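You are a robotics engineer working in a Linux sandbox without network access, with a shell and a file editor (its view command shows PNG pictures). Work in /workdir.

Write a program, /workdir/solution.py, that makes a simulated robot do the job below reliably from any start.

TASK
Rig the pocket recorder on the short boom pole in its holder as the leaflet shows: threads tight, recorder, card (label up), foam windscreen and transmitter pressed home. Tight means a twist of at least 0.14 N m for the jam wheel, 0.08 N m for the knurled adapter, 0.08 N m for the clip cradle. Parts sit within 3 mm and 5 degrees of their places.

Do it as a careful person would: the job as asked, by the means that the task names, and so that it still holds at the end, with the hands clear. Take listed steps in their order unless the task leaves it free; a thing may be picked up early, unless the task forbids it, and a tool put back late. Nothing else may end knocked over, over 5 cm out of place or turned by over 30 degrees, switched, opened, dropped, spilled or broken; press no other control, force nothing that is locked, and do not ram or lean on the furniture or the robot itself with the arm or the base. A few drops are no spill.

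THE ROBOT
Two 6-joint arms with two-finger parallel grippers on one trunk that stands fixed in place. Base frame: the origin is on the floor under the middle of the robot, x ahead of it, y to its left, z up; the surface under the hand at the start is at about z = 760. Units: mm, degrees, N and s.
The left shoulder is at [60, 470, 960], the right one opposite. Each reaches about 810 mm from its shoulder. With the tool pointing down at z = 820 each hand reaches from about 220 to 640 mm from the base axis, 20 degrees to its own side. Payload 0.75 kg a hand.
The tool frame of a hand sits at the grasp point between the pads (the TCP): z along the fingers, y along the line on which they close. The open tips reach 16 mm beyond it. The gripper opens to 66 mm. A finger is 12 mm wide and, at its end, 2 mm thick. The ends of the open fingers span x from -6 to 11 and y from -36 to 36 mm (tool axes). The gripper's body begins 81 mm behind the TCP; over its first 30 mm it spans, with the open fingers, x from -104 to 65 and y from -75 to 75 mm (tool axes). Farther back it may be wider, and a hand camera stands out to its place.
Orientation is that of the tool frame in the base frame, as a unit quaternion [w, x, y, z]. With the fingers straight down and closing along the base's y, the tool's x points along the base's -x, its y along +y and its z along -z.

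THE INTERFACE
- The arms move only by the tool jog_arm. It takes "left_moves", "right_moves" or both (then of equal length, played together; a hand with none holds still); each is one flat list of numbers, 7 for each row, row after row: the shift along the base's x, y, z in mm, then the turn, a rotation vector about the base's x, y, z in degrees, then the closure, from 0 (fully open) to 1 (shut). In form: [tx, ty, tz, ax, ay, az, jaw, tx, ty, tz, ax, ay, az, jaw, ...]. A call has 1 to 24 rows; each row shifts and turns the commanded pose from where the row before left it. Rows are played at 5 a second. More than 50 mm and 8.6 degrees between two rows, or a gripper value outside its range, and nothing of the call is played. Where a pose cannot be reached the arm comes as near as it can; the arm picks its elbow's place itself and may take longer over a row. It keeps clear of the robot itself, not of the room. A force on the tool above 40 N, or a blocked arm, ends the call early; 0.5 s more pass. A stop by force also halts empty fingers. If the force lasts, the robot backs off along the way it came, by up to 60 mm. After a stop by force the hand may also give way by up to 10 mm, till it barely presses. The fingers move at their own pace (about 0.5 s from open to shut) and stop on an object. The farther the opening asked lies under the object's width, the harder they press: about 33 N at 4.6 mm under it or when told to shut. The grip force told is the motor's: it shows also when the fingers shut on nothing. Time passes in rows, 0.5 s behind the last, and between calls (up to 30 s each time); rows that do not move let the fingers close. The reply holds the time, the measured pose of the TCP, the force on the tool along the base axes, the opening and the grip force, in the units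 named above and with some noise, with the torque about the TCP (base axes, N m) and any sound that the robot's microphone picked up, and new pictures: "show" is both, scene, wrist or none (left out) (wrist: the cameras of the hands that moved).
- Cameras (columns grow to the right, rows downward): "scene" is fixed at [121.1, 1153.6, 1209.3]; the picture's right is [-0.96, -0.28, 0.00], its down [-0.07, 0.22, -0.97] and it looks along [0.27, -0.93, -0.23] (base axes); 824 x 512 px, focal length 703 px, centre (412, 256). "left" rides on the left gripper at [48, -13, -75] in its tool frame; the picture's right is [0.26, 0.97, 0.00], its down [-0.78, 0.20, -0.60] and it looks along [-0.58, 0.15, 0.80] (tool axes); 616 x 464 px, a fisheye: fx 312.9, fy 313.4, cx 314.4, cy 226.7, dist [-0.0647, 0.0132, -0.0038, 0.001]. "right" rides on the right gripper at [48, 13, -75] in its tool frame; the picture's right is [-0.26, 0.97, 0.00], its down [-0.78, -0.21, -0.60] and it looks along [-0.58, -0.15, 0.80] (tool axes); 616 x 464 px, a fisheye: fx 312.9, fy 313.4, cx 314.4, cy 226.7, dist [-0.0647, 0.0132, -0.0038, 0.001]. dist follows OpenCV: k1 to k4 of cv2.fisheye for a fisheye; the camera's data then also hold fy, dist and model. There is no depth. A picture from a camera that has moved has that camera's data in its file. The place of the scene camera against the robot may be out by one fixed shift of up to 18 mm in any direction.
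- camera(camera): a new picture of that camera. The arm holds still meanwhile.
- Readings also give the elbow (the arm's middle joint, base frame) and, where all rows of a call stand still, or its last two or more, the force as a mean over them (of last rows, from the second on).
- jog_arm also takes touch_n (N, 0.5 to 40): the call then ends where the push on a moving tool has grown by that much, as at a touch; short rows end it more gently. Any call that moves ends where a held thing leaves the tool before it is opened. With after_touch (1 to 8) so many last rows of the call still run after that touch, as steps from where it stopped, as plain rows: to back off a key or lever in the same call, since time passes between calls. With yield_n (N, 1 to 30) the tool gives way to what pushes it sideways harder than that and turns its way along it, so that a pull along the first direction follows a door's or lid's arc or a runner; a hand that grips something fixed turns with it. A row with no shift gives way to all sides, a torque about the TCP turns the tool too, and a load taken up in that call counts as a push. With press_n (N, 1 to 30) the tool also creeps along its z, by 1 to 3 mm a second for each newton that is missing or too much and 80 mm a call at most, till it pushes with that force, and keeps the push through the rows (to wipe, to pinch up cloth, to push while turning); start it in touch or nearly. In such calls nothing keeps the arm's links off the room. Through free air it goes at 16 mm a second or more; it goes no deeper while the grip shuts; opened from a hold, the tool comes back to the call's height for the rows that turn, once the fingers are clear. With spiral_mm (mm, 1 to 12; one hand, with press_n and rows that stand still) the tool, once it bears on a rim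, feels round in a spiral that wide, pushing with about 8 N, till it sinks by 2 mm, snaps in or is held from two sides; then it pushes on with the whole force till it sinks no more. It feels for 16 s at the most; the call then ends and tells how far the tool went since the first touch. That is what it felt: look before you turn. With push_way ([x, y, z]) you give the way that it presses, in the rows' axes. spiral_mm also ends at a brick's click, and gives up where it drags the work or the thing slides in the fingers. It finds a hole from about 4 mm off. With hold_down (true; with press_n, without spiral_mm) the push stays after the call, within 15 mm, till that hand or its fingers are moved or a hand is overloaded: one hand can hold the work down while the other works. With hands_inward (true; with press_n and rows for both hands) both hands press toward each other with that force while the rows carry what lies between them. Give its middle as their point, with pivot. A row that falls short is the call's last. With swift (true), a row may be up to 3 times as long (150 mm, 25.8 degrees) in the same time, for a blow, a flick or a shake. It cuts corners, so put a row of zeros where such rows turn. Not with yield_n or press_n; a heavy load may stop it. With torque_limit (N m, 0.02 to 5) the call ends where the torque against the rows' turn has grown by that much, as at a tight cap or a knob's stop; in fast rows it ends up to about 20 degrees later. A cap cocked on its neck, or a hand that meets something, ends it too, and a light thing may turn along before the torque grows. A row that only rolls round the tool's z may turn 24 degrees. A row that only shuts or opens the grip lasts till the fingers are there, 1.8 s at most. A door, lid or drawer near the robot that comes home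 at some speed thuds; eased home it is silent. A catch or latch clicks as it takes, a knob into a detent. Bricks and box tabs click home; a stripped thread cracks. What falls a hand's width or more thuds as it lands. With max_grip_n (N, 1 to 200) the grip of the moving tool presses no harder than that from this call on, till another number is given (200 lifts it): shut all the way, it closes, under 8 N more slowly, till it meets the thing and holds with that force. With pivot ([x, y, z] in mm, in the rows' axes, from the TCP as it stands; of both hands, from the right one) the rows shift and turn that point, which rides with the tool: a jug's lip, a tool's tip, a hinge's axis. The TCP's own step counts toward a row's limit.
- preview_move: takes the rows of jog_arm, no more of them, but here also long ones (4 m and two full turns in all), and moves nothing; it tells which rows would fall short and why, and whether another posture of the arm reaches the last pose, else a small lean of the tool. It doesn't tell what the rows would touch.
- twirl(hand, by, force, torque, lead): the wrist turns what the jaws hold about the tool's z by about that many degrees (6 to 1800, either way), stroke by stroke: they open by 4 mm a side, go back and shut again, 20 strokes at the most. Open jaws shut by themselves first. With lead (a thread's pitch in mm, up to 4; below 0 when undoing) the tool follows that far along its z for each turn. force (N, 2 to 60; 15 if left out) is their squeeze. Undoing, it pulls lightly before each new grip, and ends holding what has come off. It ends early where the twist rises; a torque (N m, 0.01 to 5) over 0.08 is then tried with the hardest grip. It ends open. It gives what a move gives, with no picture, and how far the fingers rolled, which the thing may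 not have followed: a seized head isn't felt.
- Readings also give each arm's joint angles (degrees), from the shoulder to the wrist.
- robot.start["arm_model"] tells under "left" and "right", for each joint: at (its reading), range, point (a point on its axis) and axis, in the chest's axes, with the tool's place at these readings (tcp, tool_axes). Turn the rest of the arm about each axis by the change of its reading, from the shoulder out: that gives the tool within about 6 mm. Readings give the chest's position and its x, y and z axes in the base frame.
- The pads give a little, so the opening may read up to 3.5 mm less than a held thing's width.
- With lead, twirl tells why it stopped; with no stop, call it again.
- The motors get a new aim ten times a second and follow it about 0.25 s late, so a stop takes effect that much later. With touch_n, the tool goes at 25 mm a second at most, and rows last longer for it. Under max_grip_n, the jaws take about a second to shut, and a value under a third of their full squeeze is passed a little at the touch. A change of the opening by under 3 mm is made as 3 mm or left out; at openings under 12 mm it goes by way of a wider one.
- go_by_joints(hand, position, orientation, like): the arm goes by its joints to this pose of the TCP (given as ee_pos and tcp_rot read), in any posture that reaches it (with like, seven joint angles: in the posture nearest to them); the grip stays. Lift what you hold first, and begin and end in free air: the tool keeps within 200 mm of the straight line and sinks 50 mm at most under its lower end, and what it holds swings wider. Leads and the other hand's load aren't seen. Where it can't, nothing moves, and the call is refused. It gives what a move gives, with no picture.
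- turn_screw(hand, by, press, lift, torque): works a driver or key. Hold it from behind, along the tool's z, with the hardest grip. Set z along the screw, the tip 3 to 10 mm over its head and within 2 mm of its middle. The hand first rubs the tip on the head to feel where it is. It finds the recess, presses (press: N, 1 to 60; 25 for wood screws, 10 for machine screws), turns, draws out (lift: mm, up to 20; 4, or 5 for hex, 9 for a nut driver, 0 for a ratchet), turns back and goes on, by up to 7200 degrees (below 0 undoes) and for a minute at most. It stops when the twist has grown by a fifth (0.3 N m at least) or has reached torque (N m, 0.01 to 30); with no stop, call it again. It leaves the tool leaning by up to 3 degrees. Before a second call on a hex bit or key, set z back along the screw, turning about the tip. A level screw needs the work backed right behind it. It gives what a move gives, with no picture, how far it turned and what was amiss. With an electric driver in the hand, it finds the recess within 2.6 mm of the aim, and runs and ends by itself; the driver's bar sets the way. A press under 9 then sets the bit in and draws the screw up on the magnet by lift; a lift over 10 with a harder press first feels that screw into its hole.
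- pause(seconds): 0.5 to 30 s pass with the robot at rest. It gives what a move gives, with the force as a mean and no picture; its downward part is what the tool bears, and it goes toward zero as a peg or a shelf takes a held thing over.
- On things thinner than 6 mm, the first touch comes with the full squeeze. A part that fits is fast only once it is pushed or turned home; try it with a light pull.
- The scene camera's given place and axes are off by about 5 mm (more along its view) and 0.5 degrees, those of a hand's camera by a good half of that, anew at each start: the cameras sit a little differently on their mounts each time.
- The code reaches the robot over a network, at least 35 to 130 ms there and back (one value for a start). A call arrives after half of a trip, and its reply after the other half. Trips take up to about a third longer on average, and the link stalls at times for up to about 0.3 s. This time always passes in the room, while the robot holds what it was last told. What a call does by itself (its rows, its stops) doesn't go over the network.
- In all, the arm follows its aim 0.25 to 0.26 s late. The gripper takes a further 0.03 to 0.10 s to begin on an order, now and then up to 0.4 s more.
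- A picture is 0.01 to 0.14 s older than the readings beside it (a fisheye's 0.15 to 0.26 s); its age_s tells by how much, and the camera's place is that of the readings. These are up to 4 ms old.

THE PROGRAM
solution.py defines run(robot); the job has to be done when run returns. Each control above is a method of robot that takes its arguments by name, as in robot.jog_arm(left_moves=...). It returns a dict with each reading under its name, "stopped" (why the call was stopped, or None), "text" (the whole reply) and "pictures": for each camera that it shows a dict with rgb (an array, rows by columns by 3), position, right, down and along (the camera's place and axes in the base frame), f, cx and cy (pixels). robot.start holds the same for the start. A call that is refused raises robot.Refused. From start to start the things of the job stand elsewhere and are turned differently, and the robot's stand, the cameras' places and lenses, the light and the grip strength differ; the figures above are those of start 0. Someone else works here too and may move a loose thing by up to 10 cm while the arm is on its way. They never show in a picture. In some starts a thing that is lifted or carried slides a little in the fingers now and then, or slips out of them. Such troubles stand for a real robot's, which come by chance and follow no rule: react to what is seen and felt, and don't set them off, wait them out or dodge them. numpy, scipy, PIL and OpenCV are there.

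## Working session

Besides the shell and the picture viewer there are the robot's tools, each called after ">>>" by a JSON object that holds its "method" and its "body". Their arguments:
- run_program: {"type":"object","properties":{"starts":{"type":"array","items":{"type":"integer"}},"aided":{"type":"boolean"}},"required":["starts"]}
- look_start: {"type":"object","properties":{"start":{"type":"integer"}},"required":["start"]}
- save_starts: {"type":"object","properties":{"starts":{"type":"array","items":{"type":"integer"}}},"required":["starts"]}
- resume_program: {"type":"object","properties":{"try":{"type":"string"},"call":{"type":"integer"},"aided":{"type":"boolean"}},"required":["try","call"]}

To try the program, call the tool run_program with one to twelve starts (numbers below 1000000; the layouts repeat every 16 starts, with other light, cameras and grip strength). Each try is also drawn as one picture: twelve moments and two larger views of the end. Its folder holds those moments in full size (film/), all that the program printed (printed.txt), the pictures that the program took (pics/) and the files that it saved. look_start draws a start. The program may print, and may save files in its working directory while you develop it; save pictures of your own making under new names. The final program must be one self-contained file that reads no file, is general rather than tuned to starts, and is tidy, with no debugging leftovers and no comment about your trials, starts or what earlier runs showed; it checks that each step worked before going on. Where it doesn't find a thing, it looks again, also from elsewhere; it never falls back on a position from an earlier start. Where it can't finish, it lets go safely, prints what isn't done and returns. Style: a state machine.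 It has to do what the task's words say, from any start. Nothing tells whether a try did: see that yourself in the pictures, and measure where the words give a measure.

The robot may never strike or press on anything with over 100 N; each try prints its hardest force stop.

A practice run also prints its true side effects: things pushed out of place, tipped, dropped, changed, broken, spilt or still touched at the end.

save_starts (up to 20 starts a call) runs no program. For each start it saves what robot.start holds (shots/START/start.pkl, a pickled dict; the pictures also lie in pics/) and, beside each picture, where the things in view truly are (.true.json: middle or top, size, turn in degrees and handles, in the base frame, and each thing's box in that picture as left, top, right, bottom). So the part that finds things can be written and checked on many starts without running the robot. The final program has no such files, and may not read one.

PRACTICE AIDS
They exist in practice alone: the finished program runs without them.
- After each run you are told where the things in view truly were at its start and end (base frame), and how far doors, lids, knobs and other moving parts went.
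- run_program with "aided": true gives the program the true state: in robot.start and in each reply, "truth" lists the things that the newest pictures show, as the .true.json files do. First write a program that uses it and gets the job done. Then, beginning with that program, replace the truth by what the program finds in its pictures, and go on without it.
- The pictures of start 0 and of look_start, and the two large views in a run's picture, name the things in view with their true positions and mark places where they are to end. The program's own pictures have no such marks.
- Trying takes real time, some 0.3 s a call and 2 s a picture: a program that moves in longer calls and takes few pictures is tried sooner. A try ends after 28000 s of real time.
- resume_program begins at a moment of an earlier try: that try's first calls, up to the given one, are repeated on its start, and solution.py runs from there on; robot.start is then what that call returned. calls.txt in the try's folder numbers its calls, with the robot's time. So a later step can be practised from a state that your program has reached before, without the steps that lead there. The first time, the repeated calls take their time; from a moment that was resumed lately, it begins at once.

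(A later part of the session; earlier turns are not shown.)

>>> {"method": "run_program", "body": {"starts": [165,207,166,167,169,170,171,172,173,174,175,176], "aided": true}}

```text
start 165: the program ran to its end; ended at 1811 s after 1244 calls; force stops 0; side effects: none; picture: runs/066_start165/film.png
truly, at the start (base frame, mm): jam wheel middle [310.0, 80.0, 776.0], turned -45.0 degrees; knurled adapter middle [401.0, 350.0, 780.0], turned 24.0 degrees; clip cradle middle [346.0, 280.0, 790.0], turned -90.0 degrees; pocket recorder middle [344.0, -36.0, 786.0], turned -72.0 degrees; recorder card middle [338.0, -280.0, 789.0], turned -90.0 degrees; foam windscreen middle [488.0, -300.0, 792.0], turned -90.0 degrees; plug-in transmitter middle [325.0, -160.0, 779.0], turned -90.0 degrees; work board middle [413.0, 0.0, 773.0], turned -90.0 degrees; short boom pole middle [488.0, 157.0, 821.0], turned 180.0 degrees; fur windscreen middle [615.0, -88.0, 812.0], turned 10.0 degrees; audio recorder middle [703.0, -122.0, 801.0], turned 10.0 degrees; card flap middle [715.0, -133.0, 836.0], turned to 0.9 degrees (shut 0.0, open 140.0); lock wheel middle [721.0, -71.0, 800.0], turned to 0.0 degrees (shut 0.0, open 180.0); leaflet middle [680.0, 275.0, 893.0], turned -90.0 degrees
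truly, at the end (base frame, mm): jam wheel middle [489.0, 0.0, 861.0], turned -15.0 degrees; knurled adapter middle [489.0, 0.0, 878.0], turned 172.0 degrees; clip cradle middle [489.0, 3.0, 902.0], turned -180.0 degrees; pocket recorder middle [489.0, -8.0, 918.0], turned 180.0 degrees; recorder card middle [471.0, -32.0, 919.0], turned 90.0 degrees; foam windscreen middle [489.0, -89.0, 918.0], turned 180.0 degrees; plug-in transmitter middle [489.0, 60.0, 922.0], turned 180.0 degrees; rail clamp middle [620.0, -530.0, 798.0], slid to -0.0 (shut -35.0, open 135.0); desk stand clutch middle [660.0, -760.0, 886.0], turned to 0.0 degrees (shut 0.0, open 120.0); desk stand column middle [660.0, -760.0, 868.0], slid to -0.0 (shut 0.0, open 65.0)
truly, parts that move: card flap turns from 0 (shut) to 140 (open) degrees: 0.9 at the start, 0.9 to 0.9 on the way, 0.9 at the end; lock wheel turns from 0 (shut) to 180 (open) degrees: 0 at the start, 0 to 0 on the way, 0 at the end; rail clamp slides from -35 (shut) to 135 (open) mm: -0 at the start, -0 to -0 on the way, -0 at the end; desk stand clutch turns from 0 (shut) to 120 (open) degrees: 0 at the start, 0 to 0 on the way, 0 at the end; desk stand column slides from 0 (shut) to 65 (open) mm: -0 at the start, -0 to -0 on the way, -0 at the end; clapper stick turns from 0 (shut) to 45 (open) degrees: 0 at the start, 0 to 0 on the way, 0 at the end; cable tie strap turns from 0 (shut) to 80 (open) degrees: -0 at the start, -0 to -0 on the way, -0 at the end; red wing screw turns from 0 (shut) to 120 (open) degrees: 0 at the start, 0 to 0 on the way, 0 at the end
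The recorder is rigged.

start 207: the program ran to its end; ended at 1537 s after 982 calls; force stops 0; side effects: none; picture: runs/066_start207/film.png
truly, at the start (base frame, mm): jam wheel middle [330.0, -239.0, 776.0], turned -105.0 degrees; knurled adapter middle [251.0, -115.0, 780.0], turned 70.0 degrees; clip cradle middle [292.0, 65.0, 790.0], turned -109.0 degrees; pocket recorder middle [406.0, -345.0, 786.0], turned -38.0 degrees; recorder card middle [288.0, -480.0, 789.0], turned -90.0 degrees; foam windscreen middle [438.0, -500.0, 792.0], turned -90.0 degrees; plug-in transmitter middle [275.0, -360.0, 779.0], turned -90.0 degrees; clapperboard middle [604.0, 510.0, 770.0], turned -82.0 degrees; work board middle [363.0, -200.0, 773.0], turned -90.0 degrees; clapper stick middle [712.0, 526.0, 769.0], turned to 0.0 degrees (shut 0.0, open 45.0); fur windscreen middle [564.0, -240.0, 812.0], turned 11.0 degrees; short boom pole middle [438.0, -43.0, 821.0], turned 180.0 degrees
truly, at the end (base frame, mm): jam wheel middle [438.0, -200.0, 861.0], turned 152.0 degrees; knurled adapter middle [438.0, -200.0, 878.0], turned 136.0 degrees; clip cradle middle [438.0, -198.0, 902.0], turned -180.0 degrees; pocket recorder middle [438.0, -209.0, 918.0], turned 180.0 degrees; recorder card middle [420.0, -232.0, 919.0], turned 90.0 degrees; foam windscreen middle [438.0, -289.0, 918.0], turned 180.0 degrees; plug-in transmitter middle [438.0, -141.0, 922.0], turned 180.0 degrees; rail clamp middle [570.0, -730.0, 798.0], slid to -0.0 (shut -35.0, open 135.0); clapperboard middle [604.0, 510.0, 770.0], turned -82.0 degrees; work board middle [363.0, -200.0, 773.0], turned -90.0 degrees
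truly, parts that move: clapper stick turns from 0 (shut) to 45 (open) degrees: 0 at the start, 0 to 0 on the way, 0 at the end; rail clamp slides from -35 (shut) to 135 (open) mm: -0 at the start, -0 to -0 on the way, -0 at the end; cable tie strap turns from 0 (shut) to 80 (open) degrees: -0 at the start, -0 to -0 on the way, -0 at the end; lock wheel turns from 0 (shut) to 180 (open) degrees: 0 at the start, 0 to 0 on the way, 0 at the end; small lock collar turns from 0 (shut) to 120 (open) degrees: 0 at the start, 0 to 0 on the way, 0 at the end; desk stand clutch turns from 0 (shut) to 120 (open) degrees: 0 at the start, 0 to 0 on the way, 0 at the end; desk stand column slides from 0 (shut) to 65 (open) mm: -0 at the start, -0 to -0 on the way, -0 at the end; red wing screw turns from 0 (shut) to 120 (open) degrees: 0 at the start, 0 to 0 on the way, 0 at the end
The recorder is rigged.

start 166: the program ran to its end; ended at 1617 s after 1026 calls; force stops 0; side effects: none; picture: runs/066_start166/film.png
truly, at the start (base frame, mm): jam wheel middle [323.0, -220.0, 776.0], turned -96.0 degrees; knurled adapter middle [352.0, 64.0, 780.0], turned 8.0 degrees; clip cradle middle [359.0, 142.0, 790.0], turned -86.0 degrees; pocket recorder middle [469.0, -306.0, 786.0], turned 23.0 degrees; recorder card middle [338.0, -430.0, 789.0], turned -90.0 degrees; foam windscreen middle [488.0, -450.0, 792.0], turned -90.0 degrees; plug-in transmitter middle [325.0, -310.0, 779.0], turned -90.0 degrees; short boom pole middle [488.0, 8.0, 821.0], turned -180.0 degrees; work board middle [413.0, -150.0, 773.0], turned -90.0 degrees; fur windscreen middle [625.0, -177.0, 812.0], turned 11.0 degrees
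truly, at the end (base frame, mm): jam wheel middle [490.0, -150.0, 861.0], turned 151.0 degrees; knurled adapter middle [490.0, -150.0, 878.0], turned 166.0 degrees; clip cradle middle [490.0, -147.0, 902.0], turned -180.0 degrees; pocket recorder middle [490.0, -158.0, 918.0], turned 179.0 degrees; recorder card middle [471.0, -182.0, 919.0], turned 89.0 degrees; foam windscreen middle [489.0, -239.0, 918.0], turned 179.0 degrees; plug-in transmitter middle [490.0, -90.0, 922.0], turned 179.0 degrees; rail clamp middle [620.0, -680.0, 798.0], slid to -0.0 (shut -35.0, open 135.0); clapperboard middle [668.0, 573.0, 770.0], turned -82.0 degrees
truly, parts that move: rail clamp slides from -35 (shut) to 135 (open) mm: -0 at the start, -0 to -0 on the way, -0 at the end; big lock collar turns from 0 (shut) to 120 (open) degrees: 0 at the start, 0 to 0 on the way, 0 at the end; small lock collar turns from 0 (shut) to 120 (open) degrees: 0 at the start, 0 to 0 on the way, 0 at the end; lock wheel turns from 0 (shut) to 180 (open) degrees: 0 at the start, 0 to 0 on the way, 0 at the end; card flap turns from 0 (shut) to 140 (open) degrees: 0.9 at the start, 0.9 to 0.9 on the way, 0.9 at the end; desk stand clutch turns from 0 (shut) to 120 (open) degrees: 0 at the start, 0 to 0 on the way, 0 at the end; desk stand column slides from 0 (shut) to 65 (open) mm: -0 at the start, -0 to -0 on the way, -0 at the end; red wing screw turns from 0 (shut) to 120 (open) degrees: 0 at the start, 0 to 0 on the way, 0 at the end
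set in the recorder: the recorder is no longer where it was
press the card home: the card is not home
The recorder is rigged.

start 167: the program ran to its end; ended at 1742 s after 1181 calls; force stops 0; side effects: none; picture: runs/066_start167/film.png
truly, at the start (base frame, mm): jam wheel middle [325.0, 307.0, 776.0], turned -74.0 degrees; knurled adapter middle [328.0, 252.0, 780.0], turned -84.0 degrees; clip cradle middle [361.0, 25.0, 791.0], turned 137.0 degrees; pocket recorder middle [416.0, -212.0, 786.0], turned -152.0 degrees; recorder card middle [338.0, -330.0, 789.0], turned -90.0 degrees; foam windscreen middle [488.0, -350.0, 792.0], turned -90.0 degrees; plug-in transmitter middle [325.0, -210.0, 779.0], turned -90.0 degrees; short boom pole middle [488.0, 107.0, 821.0], turned 180.0 degrees; work board middle [413.0, -50.0, 773.0], turned -90.0 degrees; fur windscreen middle [617.0, -95.0, 812.0], turned 10.0 degrees; leaflet middle [680.0, 268.0, 893.0], turned -90.0 degrees
truly, at the end (base frame, mm): jam wheel middle [490.0, -49.0, 861.0], turned -17.0 degrees; knurled adapter middle [490.0, -49.0, 878.0], turned 113.0 degrees; clip cradle middle [490.0, -47.0, 902.0], turned 179.0 degrees; pocket recorder middle [490.0, -58.0, 918.0], turned 179.0 degrees; recorder card middle [470.0, -81.0, 919.0], turned 90.0 degrees; foam windscreen middle [488.0, -138.0, 918.0], turned 179.0 degrees; plug-in transmitter middle [491.0, 10.0, 922.0], turned 179.0 degrees; rail clamp middle [620.0, -580.0, 798.0], slid to -0.0 (shut -35.0, open 135.0); red wing screw middle [620.0, -637.0, 796.0], turned to 0.0 degrees (shut 0.0, open 120.0); desk stand clutch middle [660.0, -810.0, 886.0], turned to 0.0 degrees (shut 0.0, open 120.0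); desk stand column middle [660.0, -810.0, 868.0], slid to -0.0 (shut 0.0, open 65.0)
truly, parts that move: rail clamp slides from -35 (shut) to 135 (open) mm: -0 at the start, -0 to -0 on the way, -0 at the end; red wing screw turns from 0 (shut) to 120 (open) degrees: 0 at the start, 0 to 0 on the way, 0 at the end; desk stand clutch turns from 0 (shut) to 120 (open) degrees: 0 at the start, 0 to 0 on the way, 0 at the end; desk stand column slides from 0 (shut) to 65 (open) mm: -0 at the start, -0 to -0 on the way, -0 at the end; cable tie strap turns from 0 (shut) to 80 (open) degrees: -0 at the start, -0 to -0 on the way, -0 at the end; small lock collar turns from 0 (shut) to 120 (open) degrees: 0 at the start, 0 to 0 on the way, 0 at the end; big lock collar turns from 0 (shut) to 120 (open) degrees: 0 at the start, 0 to 0 on the way, 0 at the end; lock wheel turns from 0 (shut) to 180 (open) degrees: 0 at the start, 0 to 0 on the way, 0 at the end
The recorder is rigged.

start 169: the program ran to its end; ended at 1361 s after 897 calls; force stops 0; side effects: none; picture: runs/066_start169/film.png
truly, at the start (base frame, mm): jam wheel middle [324.0, -268.0, 776.0], turned 143.0 degrees; knurled adapter middle [305.0, -195.0, 780.0], turned 99.0 degrees; clip cradle middle [312.0, 143.0, 791.0], turned -40.0 degrees; pocket recorder middle [398.0, -386.0, 786.0], turned 71.0 degrees; recorder card middle [288.0, -480.0, 789.0], turned -90.0 degrees; foam windscreen middle [438.0, -500.0, 792.0], turned -90.0 degrees; plug-in transmitter middle [275.0, -360.0, 779.0], turned -90.0 degrees; short boom pole middle [438.0, -43.0, 821.0], turned 180.0 degrees; work board middle [363.0, -200.0, 773.0], turned -90.0 degrees; leaflet middle [630.0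, 75.0, 893.0], turned -90.0 degrees; fur windscreen middle [565.0, -288.0, 812.0], turned 10.0 degrees
truly, at the end (base frame, mm): jam wheel middle [439.0, -199.0, 861.0], turned 99.0 degrees; knurled adapter middle [439.0, -199.0, 878.0], turned 140.0 degrees; clip cradle middle [439.0, -197.0, 902.0], turned 180.0 degrees; pocket recorder middle [439.0, -208.0, 918.0], turned 180.0 degrees; recorder card middle [421.0, -231.0, 919.0], turned 90.0 degrees; foam windscreen middle [439.0, -288.0, 918.0], turned 180.0 degrees; plug-in transmitter middle [439.0, -140.0, 922.0], turned 180.0 degrees; rail clamp middle [570.0, -730.0, 798.0], slid to -0.0 (shut -35.0, open 135.0); clapperboard middle [620.0, 461.0, 770.0], turned -83.0 degrees; fur windscreen middle [565.0, -288.0, 812.0], turned 10.0 degrees; level rocker middle [638.0, -323.0, 837.0], turned to -0.0 degrees (shut 0.0, open 8.0); record key middle [660.0, -346.0, 821.0], slid to -0.0 (shut 0.0, open 1.0); work board middle [363.0, -200.0, 773.0], turned -90.0 degrees
truly, parts that move: rail clamp slides from -35 (shut) to 135 (open) mm: -0 at the start, -0 to -0 on the way, -0 at the end; card flap turns from 0 (shut) to 140 (open) degrees: 0.9 at the start, 0.9 to 0.9 on the way, 0.9 at the end; level rocker turns from 0 (shut) to 8 (open) degrees: -0 at the start, -0 to -0 on the way, -0 at the end; clapper stick turns from 0 (shut) to 45 (open) degrees: 0 at the start, 0 to 0 on the way, 0 at the end; cable tie strap turns from 0 (shut) to 80 (open) degrees: -0 at the start, -0 to -0 on the way, -0 at the end; lock wheel turns from 0 (shut) to 180 (open) degrees: 0 at the start, 0 to 0 on the way, 0 at the end; desk stand clutch turns from 0 (shut) to 120 (open) degrees: 0 at the start, 0 to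 0 on the way, 0 at the end; desk stand column slides from 0 (shut) to 65 (open) mm: -0 at the start, -0 to -0 on the way, -0 at the end
The recorder is rigged.

start 170: the program ran to its end; ended at 1470 s after 1010 calls; force stops 0; side effects: none; picture: runs/066_start170/film.png
truly, at the start (base frame, mm): jam wheel middle [312.0, -226.0, 776.0], turned -165.0 degrees; knurled adapter middle [267.0, -158.0, 780.0], turned 52.0 degrees; clip cradle middle [338.0, 187.0, 791.0], turned 3.0 degrees; pocket recorder middle [373.0, -333.0, 786.0], turned -9.0 degrees; recorder card middle [288.0, -430.0, 789.0], turned -90.0 degrees; foam windscreen middle [438.0, -450.0, 792.0], turned -90.0 degrees; plug-in transmitter middle [275.0, -310.0, 779.0], turned -90.0 degrees; short boom pole middle [438.0, 7.0, 821.0], turned 180.0 degrees; work board middle [363.0, -150.0, 773.0], turned -90.0 degrees; leaflet middle [625.0, 139.0, 893.0], turned -89.0 degrees; fur windscreen middle [565.0, -225.0, 812.0], turned 11.0 degrees; card flap middle [666.0, -269.0, 836.0], turned to 0.9 degrees (shut 0.0, open 140.0); record key middle [661.0, -281.0, 821.0], slid to -0.0 (shut 0.0, open 1.0); audio recorder middle [654.0, -258.0, 801.0], turned 11.0 degrees; rail clamp middle [570.0, -680.0, 798.0], slid to -0.0 (shut -35.0, open 135.0); recorder cradle middle [678.0, -253.0, 800.0], turned 11.0 degrees
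truly, at the end (base frame, mm): jam wheel middle [439.0, -150.0, 861.0], turned 61.0 degrees; knurled adapter middle [439.0, -150.0, 878.0], turned -154.0 degrees; clip cradle middle [439.0, -147.0, 902.0], turned -180.0 degrees; pocket recorder middle [439.0, -158.0, 918.0], turned -179.0 degrees; recorder card middle [421.0, -182.0, 919.0], turned 91.0 degrees; foam windscreen middle [440.0, -239.0, 918.0], turned -179.0 degrees; plug-in transmitter middle [438.0, -90.0, 922.0], turned -179.0 degrees; rail clamp middle [570.0, -680.0, 798.0], slid to -0.0 (shut -35.0, open 135.0); clapperboard middle [609.0, 525.0, 770.0], turned -82.0 degrees
truly, parts that move: card flap turns from 0 (shut) to 140 (open) degrees: 0.9 at the start, 0.9 to 0.9 on the way, 0.9 at the end; record key slides from 0 (shut) to 1 (open) mm: -0 at the start, -0 to -0 on the way, -0 at the end; rail clamp slides from -35 (shut) to 135 (open) mm: -0 at the start, -0 to -0 on the way, -0 at the end; red wing screw turns from 0 (shut) to 120 (open) degrees: 0 at the start, 0 to 0 on the way, 0 at the end; cable tie strap turns from 0 (shut) to 80 (open) degrees: -0 at the start, -0 to -0 on the way, -0 at the end; lock wheel turns from 0 (shut) to 180 (open) degrees: 0 at the start, 0 to 0 on the way, 0 at the end; clapper stick turns from 0 (shut) to 45 (open) degrees: 0 at the start, 0 to 0 on the way, 0 at the end; menu key slides from 0 (shut) to 1 (open) mm: -0 at the start, -0 to -0 on the way, -0 at the end
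start the adapter: the adapter is no longer where it was
The recorder is rigged.

start 171: the program ran to its end; ended at 1409 s after 904 calls; force stops 0; side effects: none; picture: runs/066_start171/film.png
truly, at the start (base frame, mm): jam wheel middle [293.0, -74.0, 776.0], turned -134.0 degrees; knurled adapter middle [325.0, -160.0, 780.0], turned -6.0 degrees; clip cradle middle [284.0, 64.0, 790.0], turned -56.0 degrees; pocket recorder middle [380.0, -333.0, 786.0], turned -177.0 degrees; recorder card middle [288.0, -480.0, 789.0], turned -90.0 degrees; foam windscreen middle [438.0, -500.0, 792.0], turned -90.0 degrees; plug-in transmitter middle [275.0, -360.0, 779.0], turned -90.0 degrees; clapperboard middle [600.0, 476.0, 770.0], turned -81.0 degrees; work board middle [363.0, -200.0, 773.0], turned -90.0 degrees; clapper stick middle [708.0, 493.0, 769.0], turned to 0.0 degrees (shut 0.0, open 45.0); fur windscreen middle [572.0, -275.0, 812.0], turned 12.0 degrees
truly, at the end (base frame, mm): jam wheel middle [440.0, -200.0, 861.0], turned 2.0 degrees; knurled adapter middle [440.0, -200.0, 878.0], turned 177.0 degrees; clip cradle middle [440.0, -198.0, 902.0], turned -180.0 degrees; pocket recorder middle [440.0, -209.0, 918.0], turned -180.0 degrees; recorder card middle [421.0, -232.0, 919.0], turned 90.0 degrees; foam windscreen middle [440.0, -289.0, 918.0], turned -180.0 degrees; plug-in transmitter middle [440.0, -140.0, 922.0], turned 180.0 degrees; rail clamp middle [570.0, -730.0, 798.0], slid to -0.0 (shut -35.0, open 135.0); clapperboard middle [600.0, 476.0, 770.0], turned -81.0 degrees; fur windscreen middle [572.0, -275.0, 812.0], turned 12.0 degrees; work board middle [364.0, -200.0, 773.0], turned -90.0 degrees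; level rocker middle [646.0, -307.0, 837.0], turned to -0.0 degrees (shut 0.0, open 8.0)
truly, parts that move: clapper stick turns from 0 (shut) to 45 (open) degrees: 0 at the start, 0 to 0 on the way, 0 at the end; rail clamp slides from -35 (shut) to 135 (open) mm: -0 at the start, -0 to -0 on the way, -0 at the end; level rocker turns from 0 (shut) to 8 (open) degrees: -0 at the start, -0 to -0 on the way, -0 at the end; big lock collar turns from 0 (shut) to 120 (open) degrees: 0 at the start, 0 to 0 on the way, 0 at the end; small lock collar turns from 0 (shut) to 120 (open) degrees: 0 at the start, 0 to 0 on the way, 0 at the end; cable tie strap turns from 0 (shut) to 80 (open) degrees: -0 at the start, -0 to -0 on the way, -0 at the end; record key slides from 0 (shut) to 1 (open) mm: -0 at the start, -0 to -0 on the way, -0 at the end; play key slides from 0 (shut) to 1 (open) mm: -0 at the start, -0 to -0 on the way, -0 at the end
The recorder is rigged.

start 172: the program ran to its end; ended at 1633 s after 1056 calls; force stops 0; side effects: none; picture: runs/066_start172/film.png
truly, at the start (base frame, mm): jam wheel middle [363.0, -15.0, 776.0], turned 65.0 degrees; knurled adapter middle [400.0, -200.0, 780.0], turned -104.0 degrees; clip cradle middle [359.0, 91.0, 791.0], turned 55.0 degrees; pocket recorder middle [332.0, -249.0, 786.0], turned -8.0 degrees; recorder card middle [338.0, -480.0, 789.0], turned -90.0 degrees; foam windscreen middle [488.0, -500.0, 792.0], turned -90.0 degrees; plug-in transmitter middle [325.0, -360.0, 779.0], turned -90.0 degrees; short boom pole middle [488.0, -42.0, 821.0], turned -180.0 degrees; work board middle [413.0, -200.0, 773.0], turned -90.0 degrees; fur windscreen middle [625.0, -252.0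, 812.0], turned 11.0 degrees; leaflet middle [681.0, 112.0, 893.0], turned -89.0 degrees; card flap middle [727.0, -295.0, 836.0], turned to 0.9 degrees (shut 0.0, open 140.0); record key middle [722.0, -307.0, 821.0], slid to -0.0 (shut 0.0, open 1.0)
truly, at the end (base frame, mm): jam wheel middle [487.0, -200.0, 861.0], turned -45.0 degrees; knurled adapter middle [487.0, -200.0, 878.0], turned -170.0 degrees; clip cradle middle [487.0, -197.0, 902.0], turned -180.0 degrees; pocket recorder middle [487.0, -208.0, 918.0], turned -180.0 degrees; recorder card middle [468.0, -232.0, 919.0], turned 90.0 degrees; foam windscreen middle [487.0, -289.0, 918.0], turned -180.0 degrees; plug-in transmitter middle [487.0, -140.0, 922.0], turned -180.0 degrees; rail clamp middle [620.0, -730.0, 798.0], slid to -0.0 (shut -35.0, open 135.0); clapperboard middle [661.0, 498.0, 770.0], turned -82.0 degrees
truly, parts that move: card flap turns from 0 (shut) to 140 (open) degrees: 0.9 at the start, 0.9 to 0.9 on the way, 0.9 at the end; record key slides from 0 (shut) to 1 (open) mm: -0 at the start, -0 to -0 on the way, -0 at the end; clapper stick turns from 0 (shut) to 45 (open) degrees: 0 at the start, 0 to 0 on the way, 0 at the end; rail clamp slides from -35 (shut) to 135 (open) mm: -0 at the start, -0 to -0 on the way, -0 at the end; cable tie strap turns from 0 (shut) to 80 (open) degrees: -0 at the start, -0 to -0 on the way, -0 at the end; small lock collar turns from 0 (shut) to 120 (open) degrees: 0 at the start, 0 to 0 on the way, 0 at the end; big lock collar turns from 0 (shut) to 120 (open) degrees: 0 at the start, 0 to 0 on the way, 0 at the end; lock wheel turns from 0 (shut) to 180 (open) degrees: 0 at the start, 0 to 0 on the way, 0 at the end
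start the adapter: the adapter slipped out of the fingers
set in the recorder: the recorder slipped out of the fingers
The recorder is rigged.

start 173: the program ran to its end; ended at 1445 s after 982 calls; force stops 0; side effects: none; picture: runs/066_start173/film.png
truly, at the start (base frame, mm): jam wheel middle [305.0, 82.0, 776.0], turned 114.0 degrees; knurled adapter middle [329.0, -155.0, 780.0], turned 38.0 degrees; clip cradle middle [299.0, 224.0, 791.0], turned 101.0 degrees; pocket recorder middle [384.0, -534.0, 786.0], turned -73.0 degrees; recorder card middle [288.0, -430.0, 789.0], turned -90.0 degrees; foam windscreen middle [438.0, -450.0, 792.0], turned -90.0 degrees; plug-in transmitter middle [275.0, -310.0, 779.0], turned -90.0 degrees; short boom pole middle [438.0, 7.0, 821.0], turned 180.0 degrees; fur windscreen middle [592.0, -241.0, 812.0], turned 12.0 degrees; work board middle [363.0, -150.0, 773.0], turned -90.0 degrees; level rocker middle [666.0, -272.0, 837.0], turned to -0.0 degrees (shut 0.0, open 8.0); card flap middle [694.0, -282.0, 836.0], turned to 0.9 degrees (shut 0.0, open 140.0); record key middle [689.0, -294.0, 821.0], slid to -0.0 (shut 0.0, open 1.0); audio recorder middle [681.0, -271.0, 801.0], turned 12.0 degrees; stop key middle [687.0, -295.0, 781.0], slid to -0.0 (shut 0.0, open 1.0); leaflet middle [641.0, 124.0, 893.0], turned -88.0 degrees
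truly, at the end (base frame, mm): jam wheel middle [439.0, -150.0, 861.0], turned -165.0 degrees; knurled adapter middle [439.0, -150.0, 878.0], turned 172.0 degrees; clip cradle middle [439.0, -148.0, 902.0], turned -180.0 degrees; pocket recorder middle [439.0, -159.0, 918.0], turned -180.0 degrees; recorder card middle [420.0, -182.0, 919.0], turned 91.0 degrees; foam windscreen middle [439.0, -239.0, 918.0], turned -180.0 degrees; plug-in transmitter middle [438.0, -91.0, 922.0], turned -180.0 degrees; rail clamp middle [570.0, -680.0, 798.0], slid to -0.0 (shut -35.0, open 135.0); red wing screw middle [570.0, -737.0, 796.0], turned to 0.0 degrees (shut 0.0, open 120.0); clapperboard middle [615.0, 510.0, 770.0], turned -81.0 degrees
truly, parts that move: level rocker turns from 0 (shut) to 8 (open) degrees: -0 at the start, -0 to -0 on the way, -0 at the end; card flap turns from 0 (shut) to 140 (open) degrees: 0.9 at the start, 0.9 to 0.9 on the way, 0.9 at the end; record key slides from 0 (shut) to 1 (open) mm: -0 at the start, -0 to -0 on the way, -0 at the end; stop key slides from 0 (shut) to 1 (open) mm: -0 at the start, -0 to -0 on the way, -0 at the end; rail clamp slides from -35 (shut) to 135 (open) mm: -0 at the start, -0 to -0 on the way, -0 at the end; red wing screw turns from 0 (shut) to 120 (open) degrees: 0 at the start, 0 to 0 on the way, 0 at the end; big lock collar turns from 0 (shut) to 120 (open) degrees: 0 at the start, 0 to 0 on the way, 0 at the end; cable tie strap turns from 0 (shut) to 80 (open) degrees: -0 at the start, -0 to -0 on the way, -0 at the end
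The recorder is rigged.

start 174: the program ran to its end; ended at 1818 s after 1203 calls; force stops 0; side effects: none; picture: runs/066_start174/film.png
truly, at the start (base frame, mm): jam wheel middle [326.0, 4.0, 776.0], turned -43.0 degrees; knurled adapter middle [478.0, -138.0, 780.0], turned 137.0 degrees; clip cradle middle [352.0, 209.0, 791.0], turned 108.0 degrees; pocket recorder middle [358.0, -99.0, 786.0], turned -139.0 degrees; recorder card middle [338.0, -330.0, 789.0], turned -90.0 degrees; foam windscreen middle [488.0, -350.0, 792.0], turned -90.0 degrees; plug-in transmitter middle [325.0, -210.0, 779.0], turned -90.0 degrees; short boom pole middle [488.0, 108.0, 821.0], turned -180.0 degrees; work board middle [413.0, -50.0, 773.0], turned -90.0 degrees; fur windscreen middle [644.0, -126.0, 812.0], turned 13.0 degrees; leaflet middle [691.0, 239.0, 893.0], turned -87.0 degrees; level rocker middle [719.0, -157.0, 837.0], turned to -0.0 degrees (shut 0.0, open 8.0)
truly, at the end (base frame, mm): jam wheel middle [489.0, -50.0, 861.0], turned 31.0 degrees; knurled adapter middle [489.0, -50.0, 878.0], turned 83.0 degrees; clip cradle middle [489.0, -48.0, 902.0], turned 180.0 degrees; pocket recorder middle [489.0, -59.0, 918.0], turned -180.0 degrees; recorder card middle [470.0, -82.0, 919.0], turned 90.0 degrees; foam windscreen middle [489.0, -139.0, 918.0], turned -180.0 degrees; plug-in transmitter middle [489.0, 9.0, 922.0], turned 180.0 degrees; rail clamp middle [620.0, -580.0, 798.0], slid to -0.0 (shut -35.0, open 135.0); red wing screw middle [620.0, -637.0, 796.0], turned to 0.0 degrees (shut 0.0, open 120.0); desk stand clutch middle [660.0, -810.0, 886.0], turned to 0.0 degrees (shut 0.0, open 120.0); desk stand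 column middle [660.0, -810.0, 868.0], slid to -0.0 (shut 0.0, open 65.0); clapperboard middle [662.0, 625.0, 770.0], turned -80.0 degrees
truly, parts that move: level rocker turns from 0 (shut) to 8 (open) degrees: -0 at the start, -0 to -0 on the way, -0 at the end; rail clamp slides from -35 (shut) to 135 (open) mm: -0 at the start, -0 to -0 on the way, -0 at the end; red wing screw turns from 0 (shut) to 120 (open) degrees: 0 at the start, 0 to 0 on the way, 0 at the end; clapper stick turns from 0 (shut) to 45 (open) degrees: 0 at the start, 0 to 0 on the way, 0 at the end; cable tie strap turns from 0 (shut) to 80 (open) degrees: -0 at the start, -0 to -0 on the way, -0 at the end; small lock collar turns from 0 (shut) to 120 (open) degrees: 0 at the start, 0 to 0 on the way, 0 at the end; big lock collar turns from 0 (shut) to 120 (open) degrees: 0 at the start, 0 to 0 on the way, 0 at the end; lock wheel turns from 0 (shut) to 180 (open) degrees: 0 at the start, 0 to 0 on the way, 0 at the end
start the adapter: the adapter has slid in the fingers
set in the recorder: the recorder has slid in the fingers
while setting down: the recorder slipped out of the fingers
set in the recorder: the recorder slipped out of the fingers
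press the card home: the card is not home
The recorder is rigged.

start 175: the program ran to its end; ended at 1495 s after 966 calls; force stops 1, the hardest at 40 N; side effects: none; picture: runs/066_start175/film.png
truly, at the start (base frame, mm): jam wheel middle [330.0, -239.0, 776.0], turned -105.0 degrees; knurled adapter middle [251.0, -115.0, 780.0], turned 70.0 degrees; clip cradle middle [292.0, 65.0, 790.0], turned -109.0 degrees; pocket recorder middle [406.0, -345.0, 786.0], turned -38.0 degrees; recorder card middle [288.0, -480.0, 789.0], turned -90.0 degrees; foam windscreen middle [438.0, -500.0, 792.0], turned -90.0 degrees; plug-in transmitter middle [275.0, -360.0, 779.0], turned -90.0 degrees; short boom pole middle [438.0, -42.0, 821.0], turned -180.0 degrees; work board middle [363.0, -200.0, 773.0], turned -90.0 degrees; fur windscreen middle [564.0, -240.0, 812.0], turned 11.0 degrees; leaflet middle [622.0, 124.0, 893.0], turned -89.0 degrees; level rocker middle [639.0, -273.0, 837.0], turned to -0.0 degrees (shut 0.0, open 8.0); record key middle [661.0, -295.0, 821.0], slid to -0.0 (shut 0.0, open 1.0); card flap middle [666.0, -283.0, 836.0], turned to 0.9 degrees (shut 0.0, open 140.0); audio recorder middle [653.0, -272.0, 801.0], turned 11.0 degrees; play key middle [660.0, -296.0, 801.0], slid to -0.0 (shut 0.0, open 1.0)
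truly, at the end (base frame, mm): jam wheel middle [439.0, -200.0, 861.0], turned 152.0 degrees; knurled adapter middle [439.0, -200.0, 878.0], turned 155.0 degrees; clip cradle middle [439.0, -197.0, 902.0], turned 179.0 degrees; pocket recorder middle [439.0, -208.0, 918.0], turned 179.0 degrees; recorder card middle [420.0, -231.0, 919.0], turned 89.0 degrees; foam windscreen middle [437.0, -289.0, 918.0], turned 179.0 degrees; plug-in transmitter middle [440.0, -140.0, 922.0], turned 179.0 degrees; rail clamp middle [570.0, -730.0, 798.0], slid to -0.0 (shut -35.0, open 135.0); clapperboard middle [604.0, 510.0, 770.0], turned -82.0 degrees
truly, parts that move: level rocker turns from 0 (shut) to 8 (open) degrees: -0 at the start, -0 to -0 on the way, -0 at the end; record key slides from 0 (shut) to 1 (open) mm: -0 at the start, -0 to -0 on the way, -0 at the end; card flap turns from 0 (shut) to 140 (open) degrees: 0.9 at the start, 0.9 to 0.9 on the way, 0.9 at the end; play key slides from 0 (shut) to 1 (open) mm: -0 at the start, -0 to -0 on the way, -0 at the end; rail clamp slides from -35 (shut) to 135 (open) mm: -0 at the start, -0 to -0 on the way, -0 at the end; big lock collar turns from 0 (shut) to 120 (open) degrees: 0 at the start, 0 to 0 on the way, 0 at the end; small lock collar turns from 0 (shut) to 120 (open) degrees: 0 at the start, 0 to 0 on the way, 0 at the end; cable tie strap turns from 0 (shut) to 80 (open) degrees: -0 at the start, -0 to -0 on the way, -0 at the end
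The recorder is rigged.

start 176: the program ran to its end; ended at 1521 s after 1011 calls; force stops 0; side effects: none; picture: runs/066_start176/film.png
truly, at the start (base frame, mm): jam wheel middle [437.0, -171.0, 776.0], turned -14.0 degrees; knurled adapter middle [365.0, 81.0, 780.0], turned -100.0 degrees; clip cradle middle [408.0, 174.0, 790.0], turned -81.0 degrees; pocket recorder middle [422.0, -29.0, 786.0], turned -19.0 degrees; recorder card middle [388.0, -380.0, 789.0], turned -90.0 degrees; foam windscreen middle [538.0, -400.0, 792.0], turned -90.0 degrees; plug-in transmitter middle [375.0, -260.0, 779.0], turned -90.0 degrees; work board middle [463.0, -100.0, 773.0], turned -90.0 degrees; short boom pole middle [538.0, 57.0, 821.0], turned 180.0 degrees
truly, at the end (base frame, mm): jam wheel middle [539.0, -100.0, 861.0], turned 48.0 degrees; knurled adapter middle [539.0, -100.0, 878.0], turned -100.0 degrees; clip cradle middle [539.0, -98.0, 902.0], turned -180.0 degrees; pocket recorder middle [539.0, -109.0, 918.0], turned -180.0 degrees; recorder card middle [520.0, -132.0, 919.0], turned 90.0 degrees; foam windscreen middle [539.0, -189.0, 918.0], turned -180.0 degrees; plug-in transmitter middle [539.0, -41.0, 922.0], turned 180.0 degrees; rail clamp middle [670.0, -630.0, 798.0], slid to -0.0 (shut -35.0, open 135.0)
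truly, parts that move: rail clamp slides from -35 (shut) to 135 (open) mm: -0 at the start, -0 to -0 on the way, -0 at the end; clapper stick turns from 0 (shut) to 45 (open) degrees: 0 at the start, 0 to 0 on the way, 0 at the end; big lock collar turns from 0 (shut) to 120 (open) degrees: 0 at the start, 0 to 0 on the way, 0 at the end; cable tie strap turns from 0 (shut) to 80 (open) degrees: -0 at the start, -0 to -0 on the way, -0 at the end; lock wheel turns from 0 (shut) to 180 (open) degrees: 0 at the start, 0 to 0 on the way, 0 at the end; record key slides from 0 (shut) to 1 (open) mm: -0 at the start, -0 to -0 on the way, -0 at the end; desk stand clutch turns from 0 (shut) to 120 (open) degrees: 0 at the start, 0 to 0 on the way, 0 at the end; play key slides from 0 (shut) to 1 (open) mm: -0 at the start, -0 to -0 on the way, -0 at the end
The recorder is rigged.
```

```bash
cd /workdir/dev; cp -r ../src src_066; cat s.sh n.sh; grep -n -B14 -A10 "force" ../runs/066_start175/notes.txt | grep -v "^.*look" | cut -c1-220 | head -70
```

```text
#!/bin/bash
# summary of a run: states with call numbers, troubles, stops
for d in /workdir/runs/${1}_*; do echo "== $(basename $d) $(grep -c CHECKPOINT $d/notes.txt) states; last: $(grep CHECKPOINT $d/notes.txt | tail -1 | cut -c12-)"; grep -e TROUBLE -e '^   call' -e Error $d/notes.txt | grep -v "None \['heard: snap'\]" | sed 's/(the readings.*//; s/; the commanded.*//' | cut -c1-${2:-150} | head -${3:-12}; done
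#!/bin/bash
d=/workdir/runs/$1; [ -d $d ] || d=$(ls -d /workdir/runs/${1:-}* | tail -1)
grep -v -e '^look.*True' -e tight/ $d/notes.txt | sed 's/np.float64//g;s/None//;s/  */ /g;s/ spin.*gap/ gap/' | cut -c1-${2:-150}
101-   tight/wide 0.47 0.59 0.7 [-0.2  2.5  3.2  5.8 -0.3  0.2]
102-inspect adapter [-0.3  2.   3.7  5.6 -0.2  0.2] 0.59 0.7 16.7 TRUTH [-0.5  2.2  1.4] tilt 94/90
104-   tight/wide 0.63 0.78 0.7 [-0.  -2.2 -2.1 -5.1  0.9 -0. ]
105-inspect adapter [ 0.  -0.2 -0.5  1.3  0.  -0. ] 0.63 0.71 16.7 TRUTH [-0.4 -0.   2.1] tilt 1/4
106-over c 268 part [ 74.1  -0.3 104.4] tilt 1.2 yaw 75.1 F [-1.2 -2.1 -1.3] spin 0.08 Mz -0.09 gap 16.7
108-   tight/wide 0.63 0.8 0.71 [ 0.  -1.9 -1.5 -4.5  0.6 -0.1]
109-inspect adapter [ 0.1 -0.  -0.5  0.2 -0.   0. ] 0.63 0.71 16.7 TRUTH [-0.4  0.   1.2] tilt 0/5
110-plunged c 271 part [ 75.8   1.9 103.4] tilt 0.8 yaw 75.3 F [-4.6 -4.1  7.1] spin -0.07 Mz 0.02 gap 16.7
112-   tight/wide 0.67 0.84 0.71 [ 0.1 -1.9 -1.8 -4.2  0.6 -0. ]
113-inspect adapter [-0.  -0.2 -0.1 -0.4  0.   0. ] 0.67 0.7 16.7 TRUTH [-0.4  0.4  1.9] tilt 0/5
114-plunged c 274 part [ 73.8   3.3 103.1] tilt 0.6 yaw 74.8 F [ 0.9  0.2 -0.7] spin 0.06 Mz -0.09 gap 16.7
115:   call 275 jog_arm stopped in row 7 (right hand): the force on the tool passed its limit at 40 N (the readings are from after the stop); the commanded pose is now the measured one ['stopped in row 7 (right hand): th
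117-   tight/wide 0.8 0.8 0.72 [ 0.1 -0.1 -0.2 -0.1 -0.1  0.1]
118-inspect adapter [-0.1 -0.8 -0.7  1.7 -0.   0. ] 0.8 0.72 16.7 TRUTH [-0.6  0.1  0.7] tilt 1/0
119-plunged c 278 part [ 73.2   0.  100.9] tilt 2.0 yaw 73.9 F [-0.6 -0.5  0.7] spin -0.04 Mz 0.00 gap 16.7
120-seated c 279 part [ 73.6  -0.1 100.7] tilt 0.3 yaw 75.0 F [-2.1  0.6 11.5] spin 0.06 Mz -0.09 gap 16.7
121-seated c 280 part [ 73.6  -0.1 100.7] tilt 0.3 yaw 75.0 F [-1.  -0.4  5.2] spin 0.01 Mz -0.02 gap 16.7
122-turned c 281 part [ 73.6   0.9 101. ] tilt 0.2 yaw 15.4 F [-4.5 -5.2  6. ] spin -0.04 Mz 0.11 gap 16.7
124-   tight/wide 0.67 0.7 0.71 [ 0.1 -0.4 -0.2 -1.2 -0.2 -0. ]
125-inspect adapter [ 0.  -0.6  0.3 -2.8 -0.1  0. ] 0.67 0.72 16.7 TRUTH [-0.2  0.7  1.3] tilt 2/0
```

```bash
cd /workdir; cat src/85_pressing*
```

```text
# ----------------------------------------------------------------------------------------------------------------------
# The push fits
# ----------------------------------------------------------------------------------------------------------------------
class Port:
    """Where a part sits on its host, how far it goes in along its -z, how far out it stands at most once it is caught,
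    the push that starts it, and the hardest push that the host stands without being held."""

    def __init__(self, host, home, depth, caught, touch, force):
        self.host, self.home, self.depth, self.caught, self.touch, self.force = host, home, depth, caught, touch, force


PORTS = {"recorder": Port("cradle", pose((0.0, 9.8, CRADLE_FLOOR + 1.2)), 17.8, 13.8, 2.0, 28.0),
         "card": Port("recorder", pose(SLOT - 23.5 * EX, np.column_stack([EY, EZ, EX])), 23.5, 19.5, 1.5, 7.0),
         "foam": Port("recorder", pose((0.0, 56.0, 15.0), np.column_stack([-EX, EZ, EY])), 25.0, 21.0, 2.5, 11.0),
         "transmitter": Port("recorder", pose(JACK + (0.0, 13.8, 0.8), np.column_stack([EX, EZ, -EY])), 13.8, 7.3, 3.0, 5.0)}
# What is tried each time that a part stands at the rim of its port: a share of the starting push, and circles to rub in.
FEELING = ((0.0, ()), (0.3, ()), (1.0, ()), (1.0, (1.2,)), (1.0, (1.2, 2.4)), (1.4, (1.2,)), (1.4, ()), (1.4, ()))


class Rigger(Screwer):
    def __init__(self, robot):
        super().__init__(robot)
        self.fitted, self.snapped, self.pressed = set(), set(), set()
        self.pops, self.jostled = 0, False

    def heard(self, sound):
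        return sum(hand.sounds.count(sound) for hand in self.hands.values())

    def home(self, name):
        return self.parts[PORTS[name].host] @ PORTS[name].home

    def aimed(self, hand, out, offset=(0.0, 0.0)):
        """The tool frame that holds the load so far out of its home."""
        return self.home(hand.load) @ pose((*offset, out)) @ inverse(hand.seat)

    def standing(self, name, frame):
        """How far a part stands out of its home, and how far beside the way there."""
        place = (inverse(self.home(name)) @ frame)[:3, 3]
        return place[2], norm(place[:2])

    def guided(self, hand):
        """A narrow port decides where the load runs; steering against that would only jam it."""
        return (inverse(self.home(hand.load)) @ hand.part)[:2, 3] * (0.7 if hand.load in ("card", "transmitter") else 0.0)

    def sight(self, hand, carried=False):
        """Look at the load, and in the same picture at the recorder if that is where the load goes.
        False if the recorder is not made out."""
        picture, name = self.inspect(hand, carried), hand.load
        if name == "recorder":
            return True
        seen = picture.tool @ inverse(hand.tool)
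        covers = self.covers("recorder", "holder", "stud") + [(SHAPES[name], picture.tool @ hand.seat)]
        fit = Fit([picture], SHAPES["recorder"], seen @ self.parts["recorder"], loose(1.2, 0.2), (8, 6, 4, 3, 2, 2), covers)
        note('sight', step_to(seen @ self.parts["recorder"], fit.frame), round(fit.quality, 2), round(fit.seen, 2))
        if fit.quality < 0.4 or fit.seen < (0.3 if name == "foam" else 0.08):
            return False
        self.parts["recorder"] = inverse(seen) @ fit.frame
        return True

    def feel_in(self, hand, offset, doubt):
        """Move the load on toward its port, and feel round for the mouth where it meets the rim. True once it is in."""
        name, port, point, way = hand.load, PORTS[hand.load], hand.seat[:3, 3], -self.home(hand.load)[:3, 2]
        stands, out = 0, self.standing(name, hand.part)[0]
        while stands < len(FEELING):
            share, circles = FEELING[stands]
            force = share * port.touch * (out < port.depth + doubt)
            if out > port.depth - 2.0:
                hand.plunge(self.aimed(hand, min(out - 1.0, port.depth - 0.5), offset), point, way, circles, force)
            else:
                hand.push(self.aimed(hand, 0.0, self.guided(hand)), point, way, force, min(port.depth - out, 3.5))
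            rel(self, hand, 'enter %g %g' % (force, len(circles)))
            before, (out, beside) = out, self.standing(name, hand.part)
            stands += before - out < 0.6
            if out < port.caught:
                self.inspect(hand)
                out, beside = self.standing(name, hand.part)
                if out < port.caught + 1.0:
                    return beside < 4.0
                stands += 1
        return False

    def enter(self, hand):
        """Bring the load into the mouth of its port. A miss may turn the rig, so it has to be seen before another try."""
        depth, way = PORTS[hand.load].depth, -self.home(hand.load)[:3, 2]
        self.travel(hand, hand.calibration.joints(self.aimed(hand, depth + 22.0)))
        self.sight(hand, carried=True)
        for attempt in range(4):
            offset = self.random.normal(0.0, 0.4 * attempt, 2)
            hand.slide(self.aimed(hand, depth + 12.0), 4.0)
            if not self.sight(hand) and attempt > 0:
                break
            hand.settle(self.aimed(hand, depth + 7.0), hand.seat[:3, 3], way, across=0.6, tries=4)
            self.sight(hand)
            hand.settle(self.aimed(hand, depth + 3.5, offset), hand.seat[:3, 3], way, across=0.4, tries=4)
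            rel(self, hand, 'near')
            if self.feel_in(hand, offset, 3.0 + 1.5 * attempt):
                return
            self.back_out(hand)
        raise Trouble("the %s did not go into its place" % hand.load)

    def back_out(self, hand):
        """Draw the load clear of its port again."""
        length = PORTS[hand.load].depth + 12.0 - self.standing(hand.load, hand.part)[0]
        self.jostled = True
        hand.relax()
        hand.slide(shifted(hand.tool, length * self.home(hand.load)[:3, 2]), 4.0, free=False)

    def insert(self, name):
        """Fetch a part and start it in its port."""
        if self.jostled:
            self.free_hands()
            (self.measure_recorder if "recorder" in self.fitted else self.tighten_cradle)()
            self.jostled = False
        if name != "recorder":
            self.keep_tight(False)
        if name not in self.fitted:
            self.snapped.discard(name)
            self.pressed.discard(name)
            way = [self.home(name) @ pose(out * EZ) for out in (PORTS[name].depth + 22.0, PORTS[name].depth, 0.0)]
            self.enter(self.fetch(name, np.array([way]), (PORTS[name].host, "cradle"))[0])

    def line_up(self, hand):
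        """Lower the recorder to the cradle's floor so that it misses the lip at the tail."""
        for _ in range(4):
            hand.settle(self.aimed(hand, 5.0), hand.seat[:3, 3], across=0.6)
            for _ in range(2):
                hand.plunge(self.aimed(hand, 1.0), hand.seat[:3, 3], -EZ)
                rel(self, hand, 'lined')
            if abs((inverse(self.home("recorder")) @ hand.part)[1, 3]) < 1.0:
                break

    def press(self, hand, name, goal, point):
        """Push a point of the tool on toward its place, harder where it stands, till the part snaps, leaves its way
        or stands the hardest push."""
        port, way = PORTS[name], -self.home(name)[:3, 2]
        force, snaps, miss = 0.5 * port.touch, self.heard("snap"), hand.miss(goal, point)[:3]
        while force <= port.force and miss @ way > -4.0 and norm(np.cross(miss, way)) < 5.0 and self.heard("snap") == snaps:
            hand.push(goal, point, way, force, np.clip(miss @ way, 1.0, 3.0))
            before, miss = miss, hand.miss(goal, point)[:3]
            note('press %g' % force, CALLS[0], round(miss @ way, 1), miss - (miss @ way) * way, 'F', hand.force, hand.gap)
            force += max(1.0, port.force / 10.0) * ((before - miss) @ way < 0.7)

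    def touch(self, hand, name, way):
        """Set the shut finger tips on the outer end of a fitted part. Gives their place and the point that touches.
        The card's thin end is met only with level fingers, best with their width upright."""
        azimuth, lean, spin = corners(np.arange(0, 360, 15), np.arange(30, 91, 10), np.arange(0, 360, 45)).T
        turns, thin = tool_turns(azimuth, lean, spin), name == "card"
        turns = turns[(turns[:, :, 2] @ way > 0.55) & (np.abs(turns[:, 2, :2]).max(axis=1) >= 0.99 * thin)]
        leads = np.exp(way @ turns @ FINGER_ENDS.T)
        tips = leads @ FINGER_ENDS / leads.sum(axis=1, keepdims=True)

        def tools():
            end = apply(self.parts[name], solid_points(name)[:, 2].max() * EZ)
            return pose(end - (turns @ tips[..., None])[..., 0], turns)

        steps = np.stack([shifted(tools(), -back * way) for back in (30.0, -5.0)], axis=1)
        ease = self.ease(hand, steps, 0.0, self.boxes(name)) + 1.5 * turns[:, :, 2] @ way + thin * np.abs(turns[:, 2, 0])
        best = ease.argmax()
        if not np.isfinite(ease[best]):
            raise Trouble("the %s hand does not reach the %s" % (hand.side, name))
        note('touch', hand.side, turns[best][:, 2], turns[best][:, 0], ease[best])
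        self.out.add(hand.side)
        self.go(hand, hand.calibration.joints(steps[best, 0]), 0.0)
        self.refit(name, [hand.look()], 1.5, 2.0)
        goal, tip = tools()[best], tips[best]
        hand.slide(shifted(goal, -8.0 * way), 5.0)
        hand.settle(shifted(goal, -4.0 * way), tip, way, across=1.0, angle=3.0)
        for _ in range(2):
            hand.plunge(goal, tip, way, force=1.0)
            note('touched', hand.miss(goal, tip), hand.force)
        return goal, tip

    def press_card(self, hand):
        """Push on the card's end with the shut finger tips, which leaves it free to run straight."""
        way = -self.home("card")[:3, 2]
        self.make_way(hand)
        goal, tip = self.touch(hand, "card", way)
        self.press(hand, "card", shifted(goal, self.standing("card", self.parts["card"])[0] * way), tip)
        hand.relax()
        hand.slide(shifted(hand.tool, -30.0 * way))

    def press_between(self):
        """Push the transmitter with the left finger tips while the right ones hold the rig against that at its nose."""
        left, right, way = self.hands["left"], self.hands["right"], -self.home("transmitter")[:3, 2]
        snaps = self.heard("snap")
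        self.make_way(right)
        nose, tail = self.touch(right, "foam", -way), self.touch(left, "transmitter", way)
        hardest, force = min(24.0, left.strongest(tail[1], way), right.strongest(nose[1], way) + 4.0), 2.0
        while force < hardest and self.heard("snap") == snaps and not (left.stopped or right.stopped):
            force = min(force + 2.5, hardest)
            right.push(*nose, -way, force - 4.0, 1.0)
            left.push(*tail, way, force, 1.0)
            note('between', CALLS[0], round(force, 1), right.miss(*nose)[:3], right.force, left.miss(*tail)[:3], left.force)
            if max(norm(right.miss(*nose)[:3]), norm(left.miss(*tail)[:3])) > 14.0:
                break
        for force in np.arange(force - 7.0, 0.0, -5.0):
            for hand, contact, sense in ((left, tail, 1.0), (right, nose, -1.0)):
                hand.push(*contact, sense * way, force, 0.0)
        left.relax()
        right.relax()
        left.slide(shifted(left.tool, -30.0 * way))
        right.slide(shifted(right.tool, 30.0 * way))

    def measure_recorder(self):
        """Look at the recorder in its cradle and at the stud below it, and take the cradle's turn from it."""
        frame, pictures, self.jostled = self.parts["recorder"], [], False
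        for _ in range(2):
            pictures = self.views(apply(frame, middle_of("recorder")), 160.0, 2, pictures, elevation=50.0,
                                  without=("cradle", *PORTS))
            covers = [(SHAPES[name], frame @ PORTS[name].home) for name in self.fitted - {"recorder"}]
            fit = self.fit_near(pictures, SHAPES["recorder"], frame, loose((2.0, 2.0, 3.0), (1.5, 1.5, 4.0)), covers)
            if fit.quality > 0.25:
                for name in self.fitted - {"recorder"}:
                    self.parts[name] = fit.frame @ inverse(frame) @ self.parts[name]
                self.parts["recorder"] = fit.frame
                self.parts["cradle"] = self.on_stud(THREADS["cradle"].home, yaw_of(fit.frame))
                stack = self.fit_stack(pictures, ("wheel", "adapter"), self.covers("holder", "stud", "wheel", "adapter"))
                if stack.quality > 0.3:
                    self.move_stud(stack.frame[:3, 3])
                note('recorder', step_to(self.home("recorder"), fit.frame), round(yaw_of(fit.frame), 1), round(fit.quality, 2), 'stack', stack.frame[:2, 3], round(stack.quality, 2))
                return
        self.fitted.discard("recorder")
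        self.pressed.discard("recorder")
        raise Lost("the recorder was not seen in the cradle")

    def measure_fit(self, name):
        """Look at a part in its port, and tell how far it is from its home."""
        self.measure_recorder()
        if name == "recorder":
            out, beside = self.standing(name, self.parts[name])
            return max(out, 0.4 * beside)
        home, pictures = self.home(name), []
        for _ in range(2):
            pictures = self.views(apply(home, 30.0 * EZ if name == "card" else middle_of(name)), 150.0, 2, pictures,
                                  elevation=50.0, without=("cradle", "recorder", name))
            fit = max((Fit(pictures, SHAPES[name], home @ pose(out * EZ), loose((1.5, 1.5, 3.0), 1.5),
                           (14, 10, 7, 5, 3, 2, 2), [(SHAPES["recorder"], self.parts["recorder"])])
                       for out in np.arange(-2.0, PORTS[name].depth, 3.0)), key=lambda fit: fit.support)
            note('fit', name, step_to(self.home(name), fit.frame), round(fit.quality, 2))
            if fit.quality > 0.25:
                self.parts[name] = fit.frame
                return self.standing(name, fit.frame)[0]
        self.fitted.discard(name)
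        raise Lost("the %s was not seen in its place" % name)

    def is_home(self, name, pressed_twice):
        """A part is home if it has snapped and looks so; without the snap only after two pushes, and if it is very near."""
        out = self.measure_fit(name)
        return out < 2.5 if name in self.snapped else pressed_twice and abs(out) < 1.0

    def press_home(self, name):
        """Press a started part home and see that it is there. One that was let go is taken anew or pushed on its end."""
        if name in self.pressed:
            return
        (hand, grip), again = self.holds[name], name in self.fitted
        if hand.load != name:
            self.free_hands()
        snaps, thuds = self.heard("snap"), self.heard("thud")
        if hand.load or not self.is_home(name, False):
            if not hand.load and name in ("recorder", "foam"):
                self.fitted.discard(name)
                self.take(hand, name, grip, WIDTHS[name])
            if hand.load:
                if name == "recorder":
                    self.line_up(hand)
                self.press(hand, name, self.aimed(hand, 0.0, self.guided(hand)), hand.seat[:3, 3])
                if name == "transmitter" and self.heard("pop") > self.pops:
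                    self.back_out(hand)
                    raise Lost("the recorder gave way to the plug")
                self.release(hand)
            elif name == "card":
                self.press_card(hand)
            self.fitted.add(name)
            if name == "transmitter" and (self.heard("snap"), self.heard("thud")) == (snaps, thuds):
                self.press_between()
            if self.heard("snap") > snaps:
                self.snapped.add(name)
            if not self.is_home(name, again):
                raise Lost("the %s is not home" % name)
        self.pressed.add(name)
        if name == "recorder":
            self.pops = self.heard("pop")

    def keep_tight(self, always):
        """A push on one part may have undone the recorder's clip or the cradle's thread: see to that."""
        out, beside = self.standing("recorder", self.parts["recorder"])
        if "recorder" not in self.pressed or self.heard("pop") > self.pops or out > 2.5 or beside > 5.0:
            self.pressed.discard("recorder")
            self.snapped.discard("recorder")
            raise Lost("the recorder has come loose")
        if always or self.cradle_to_turn() > 2.0:
            self.crank()
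            self.measure_recorder()
            if self.cradle_to_turn() > 4.0:
                raise Trouble("the cradle is not at its stop")
```

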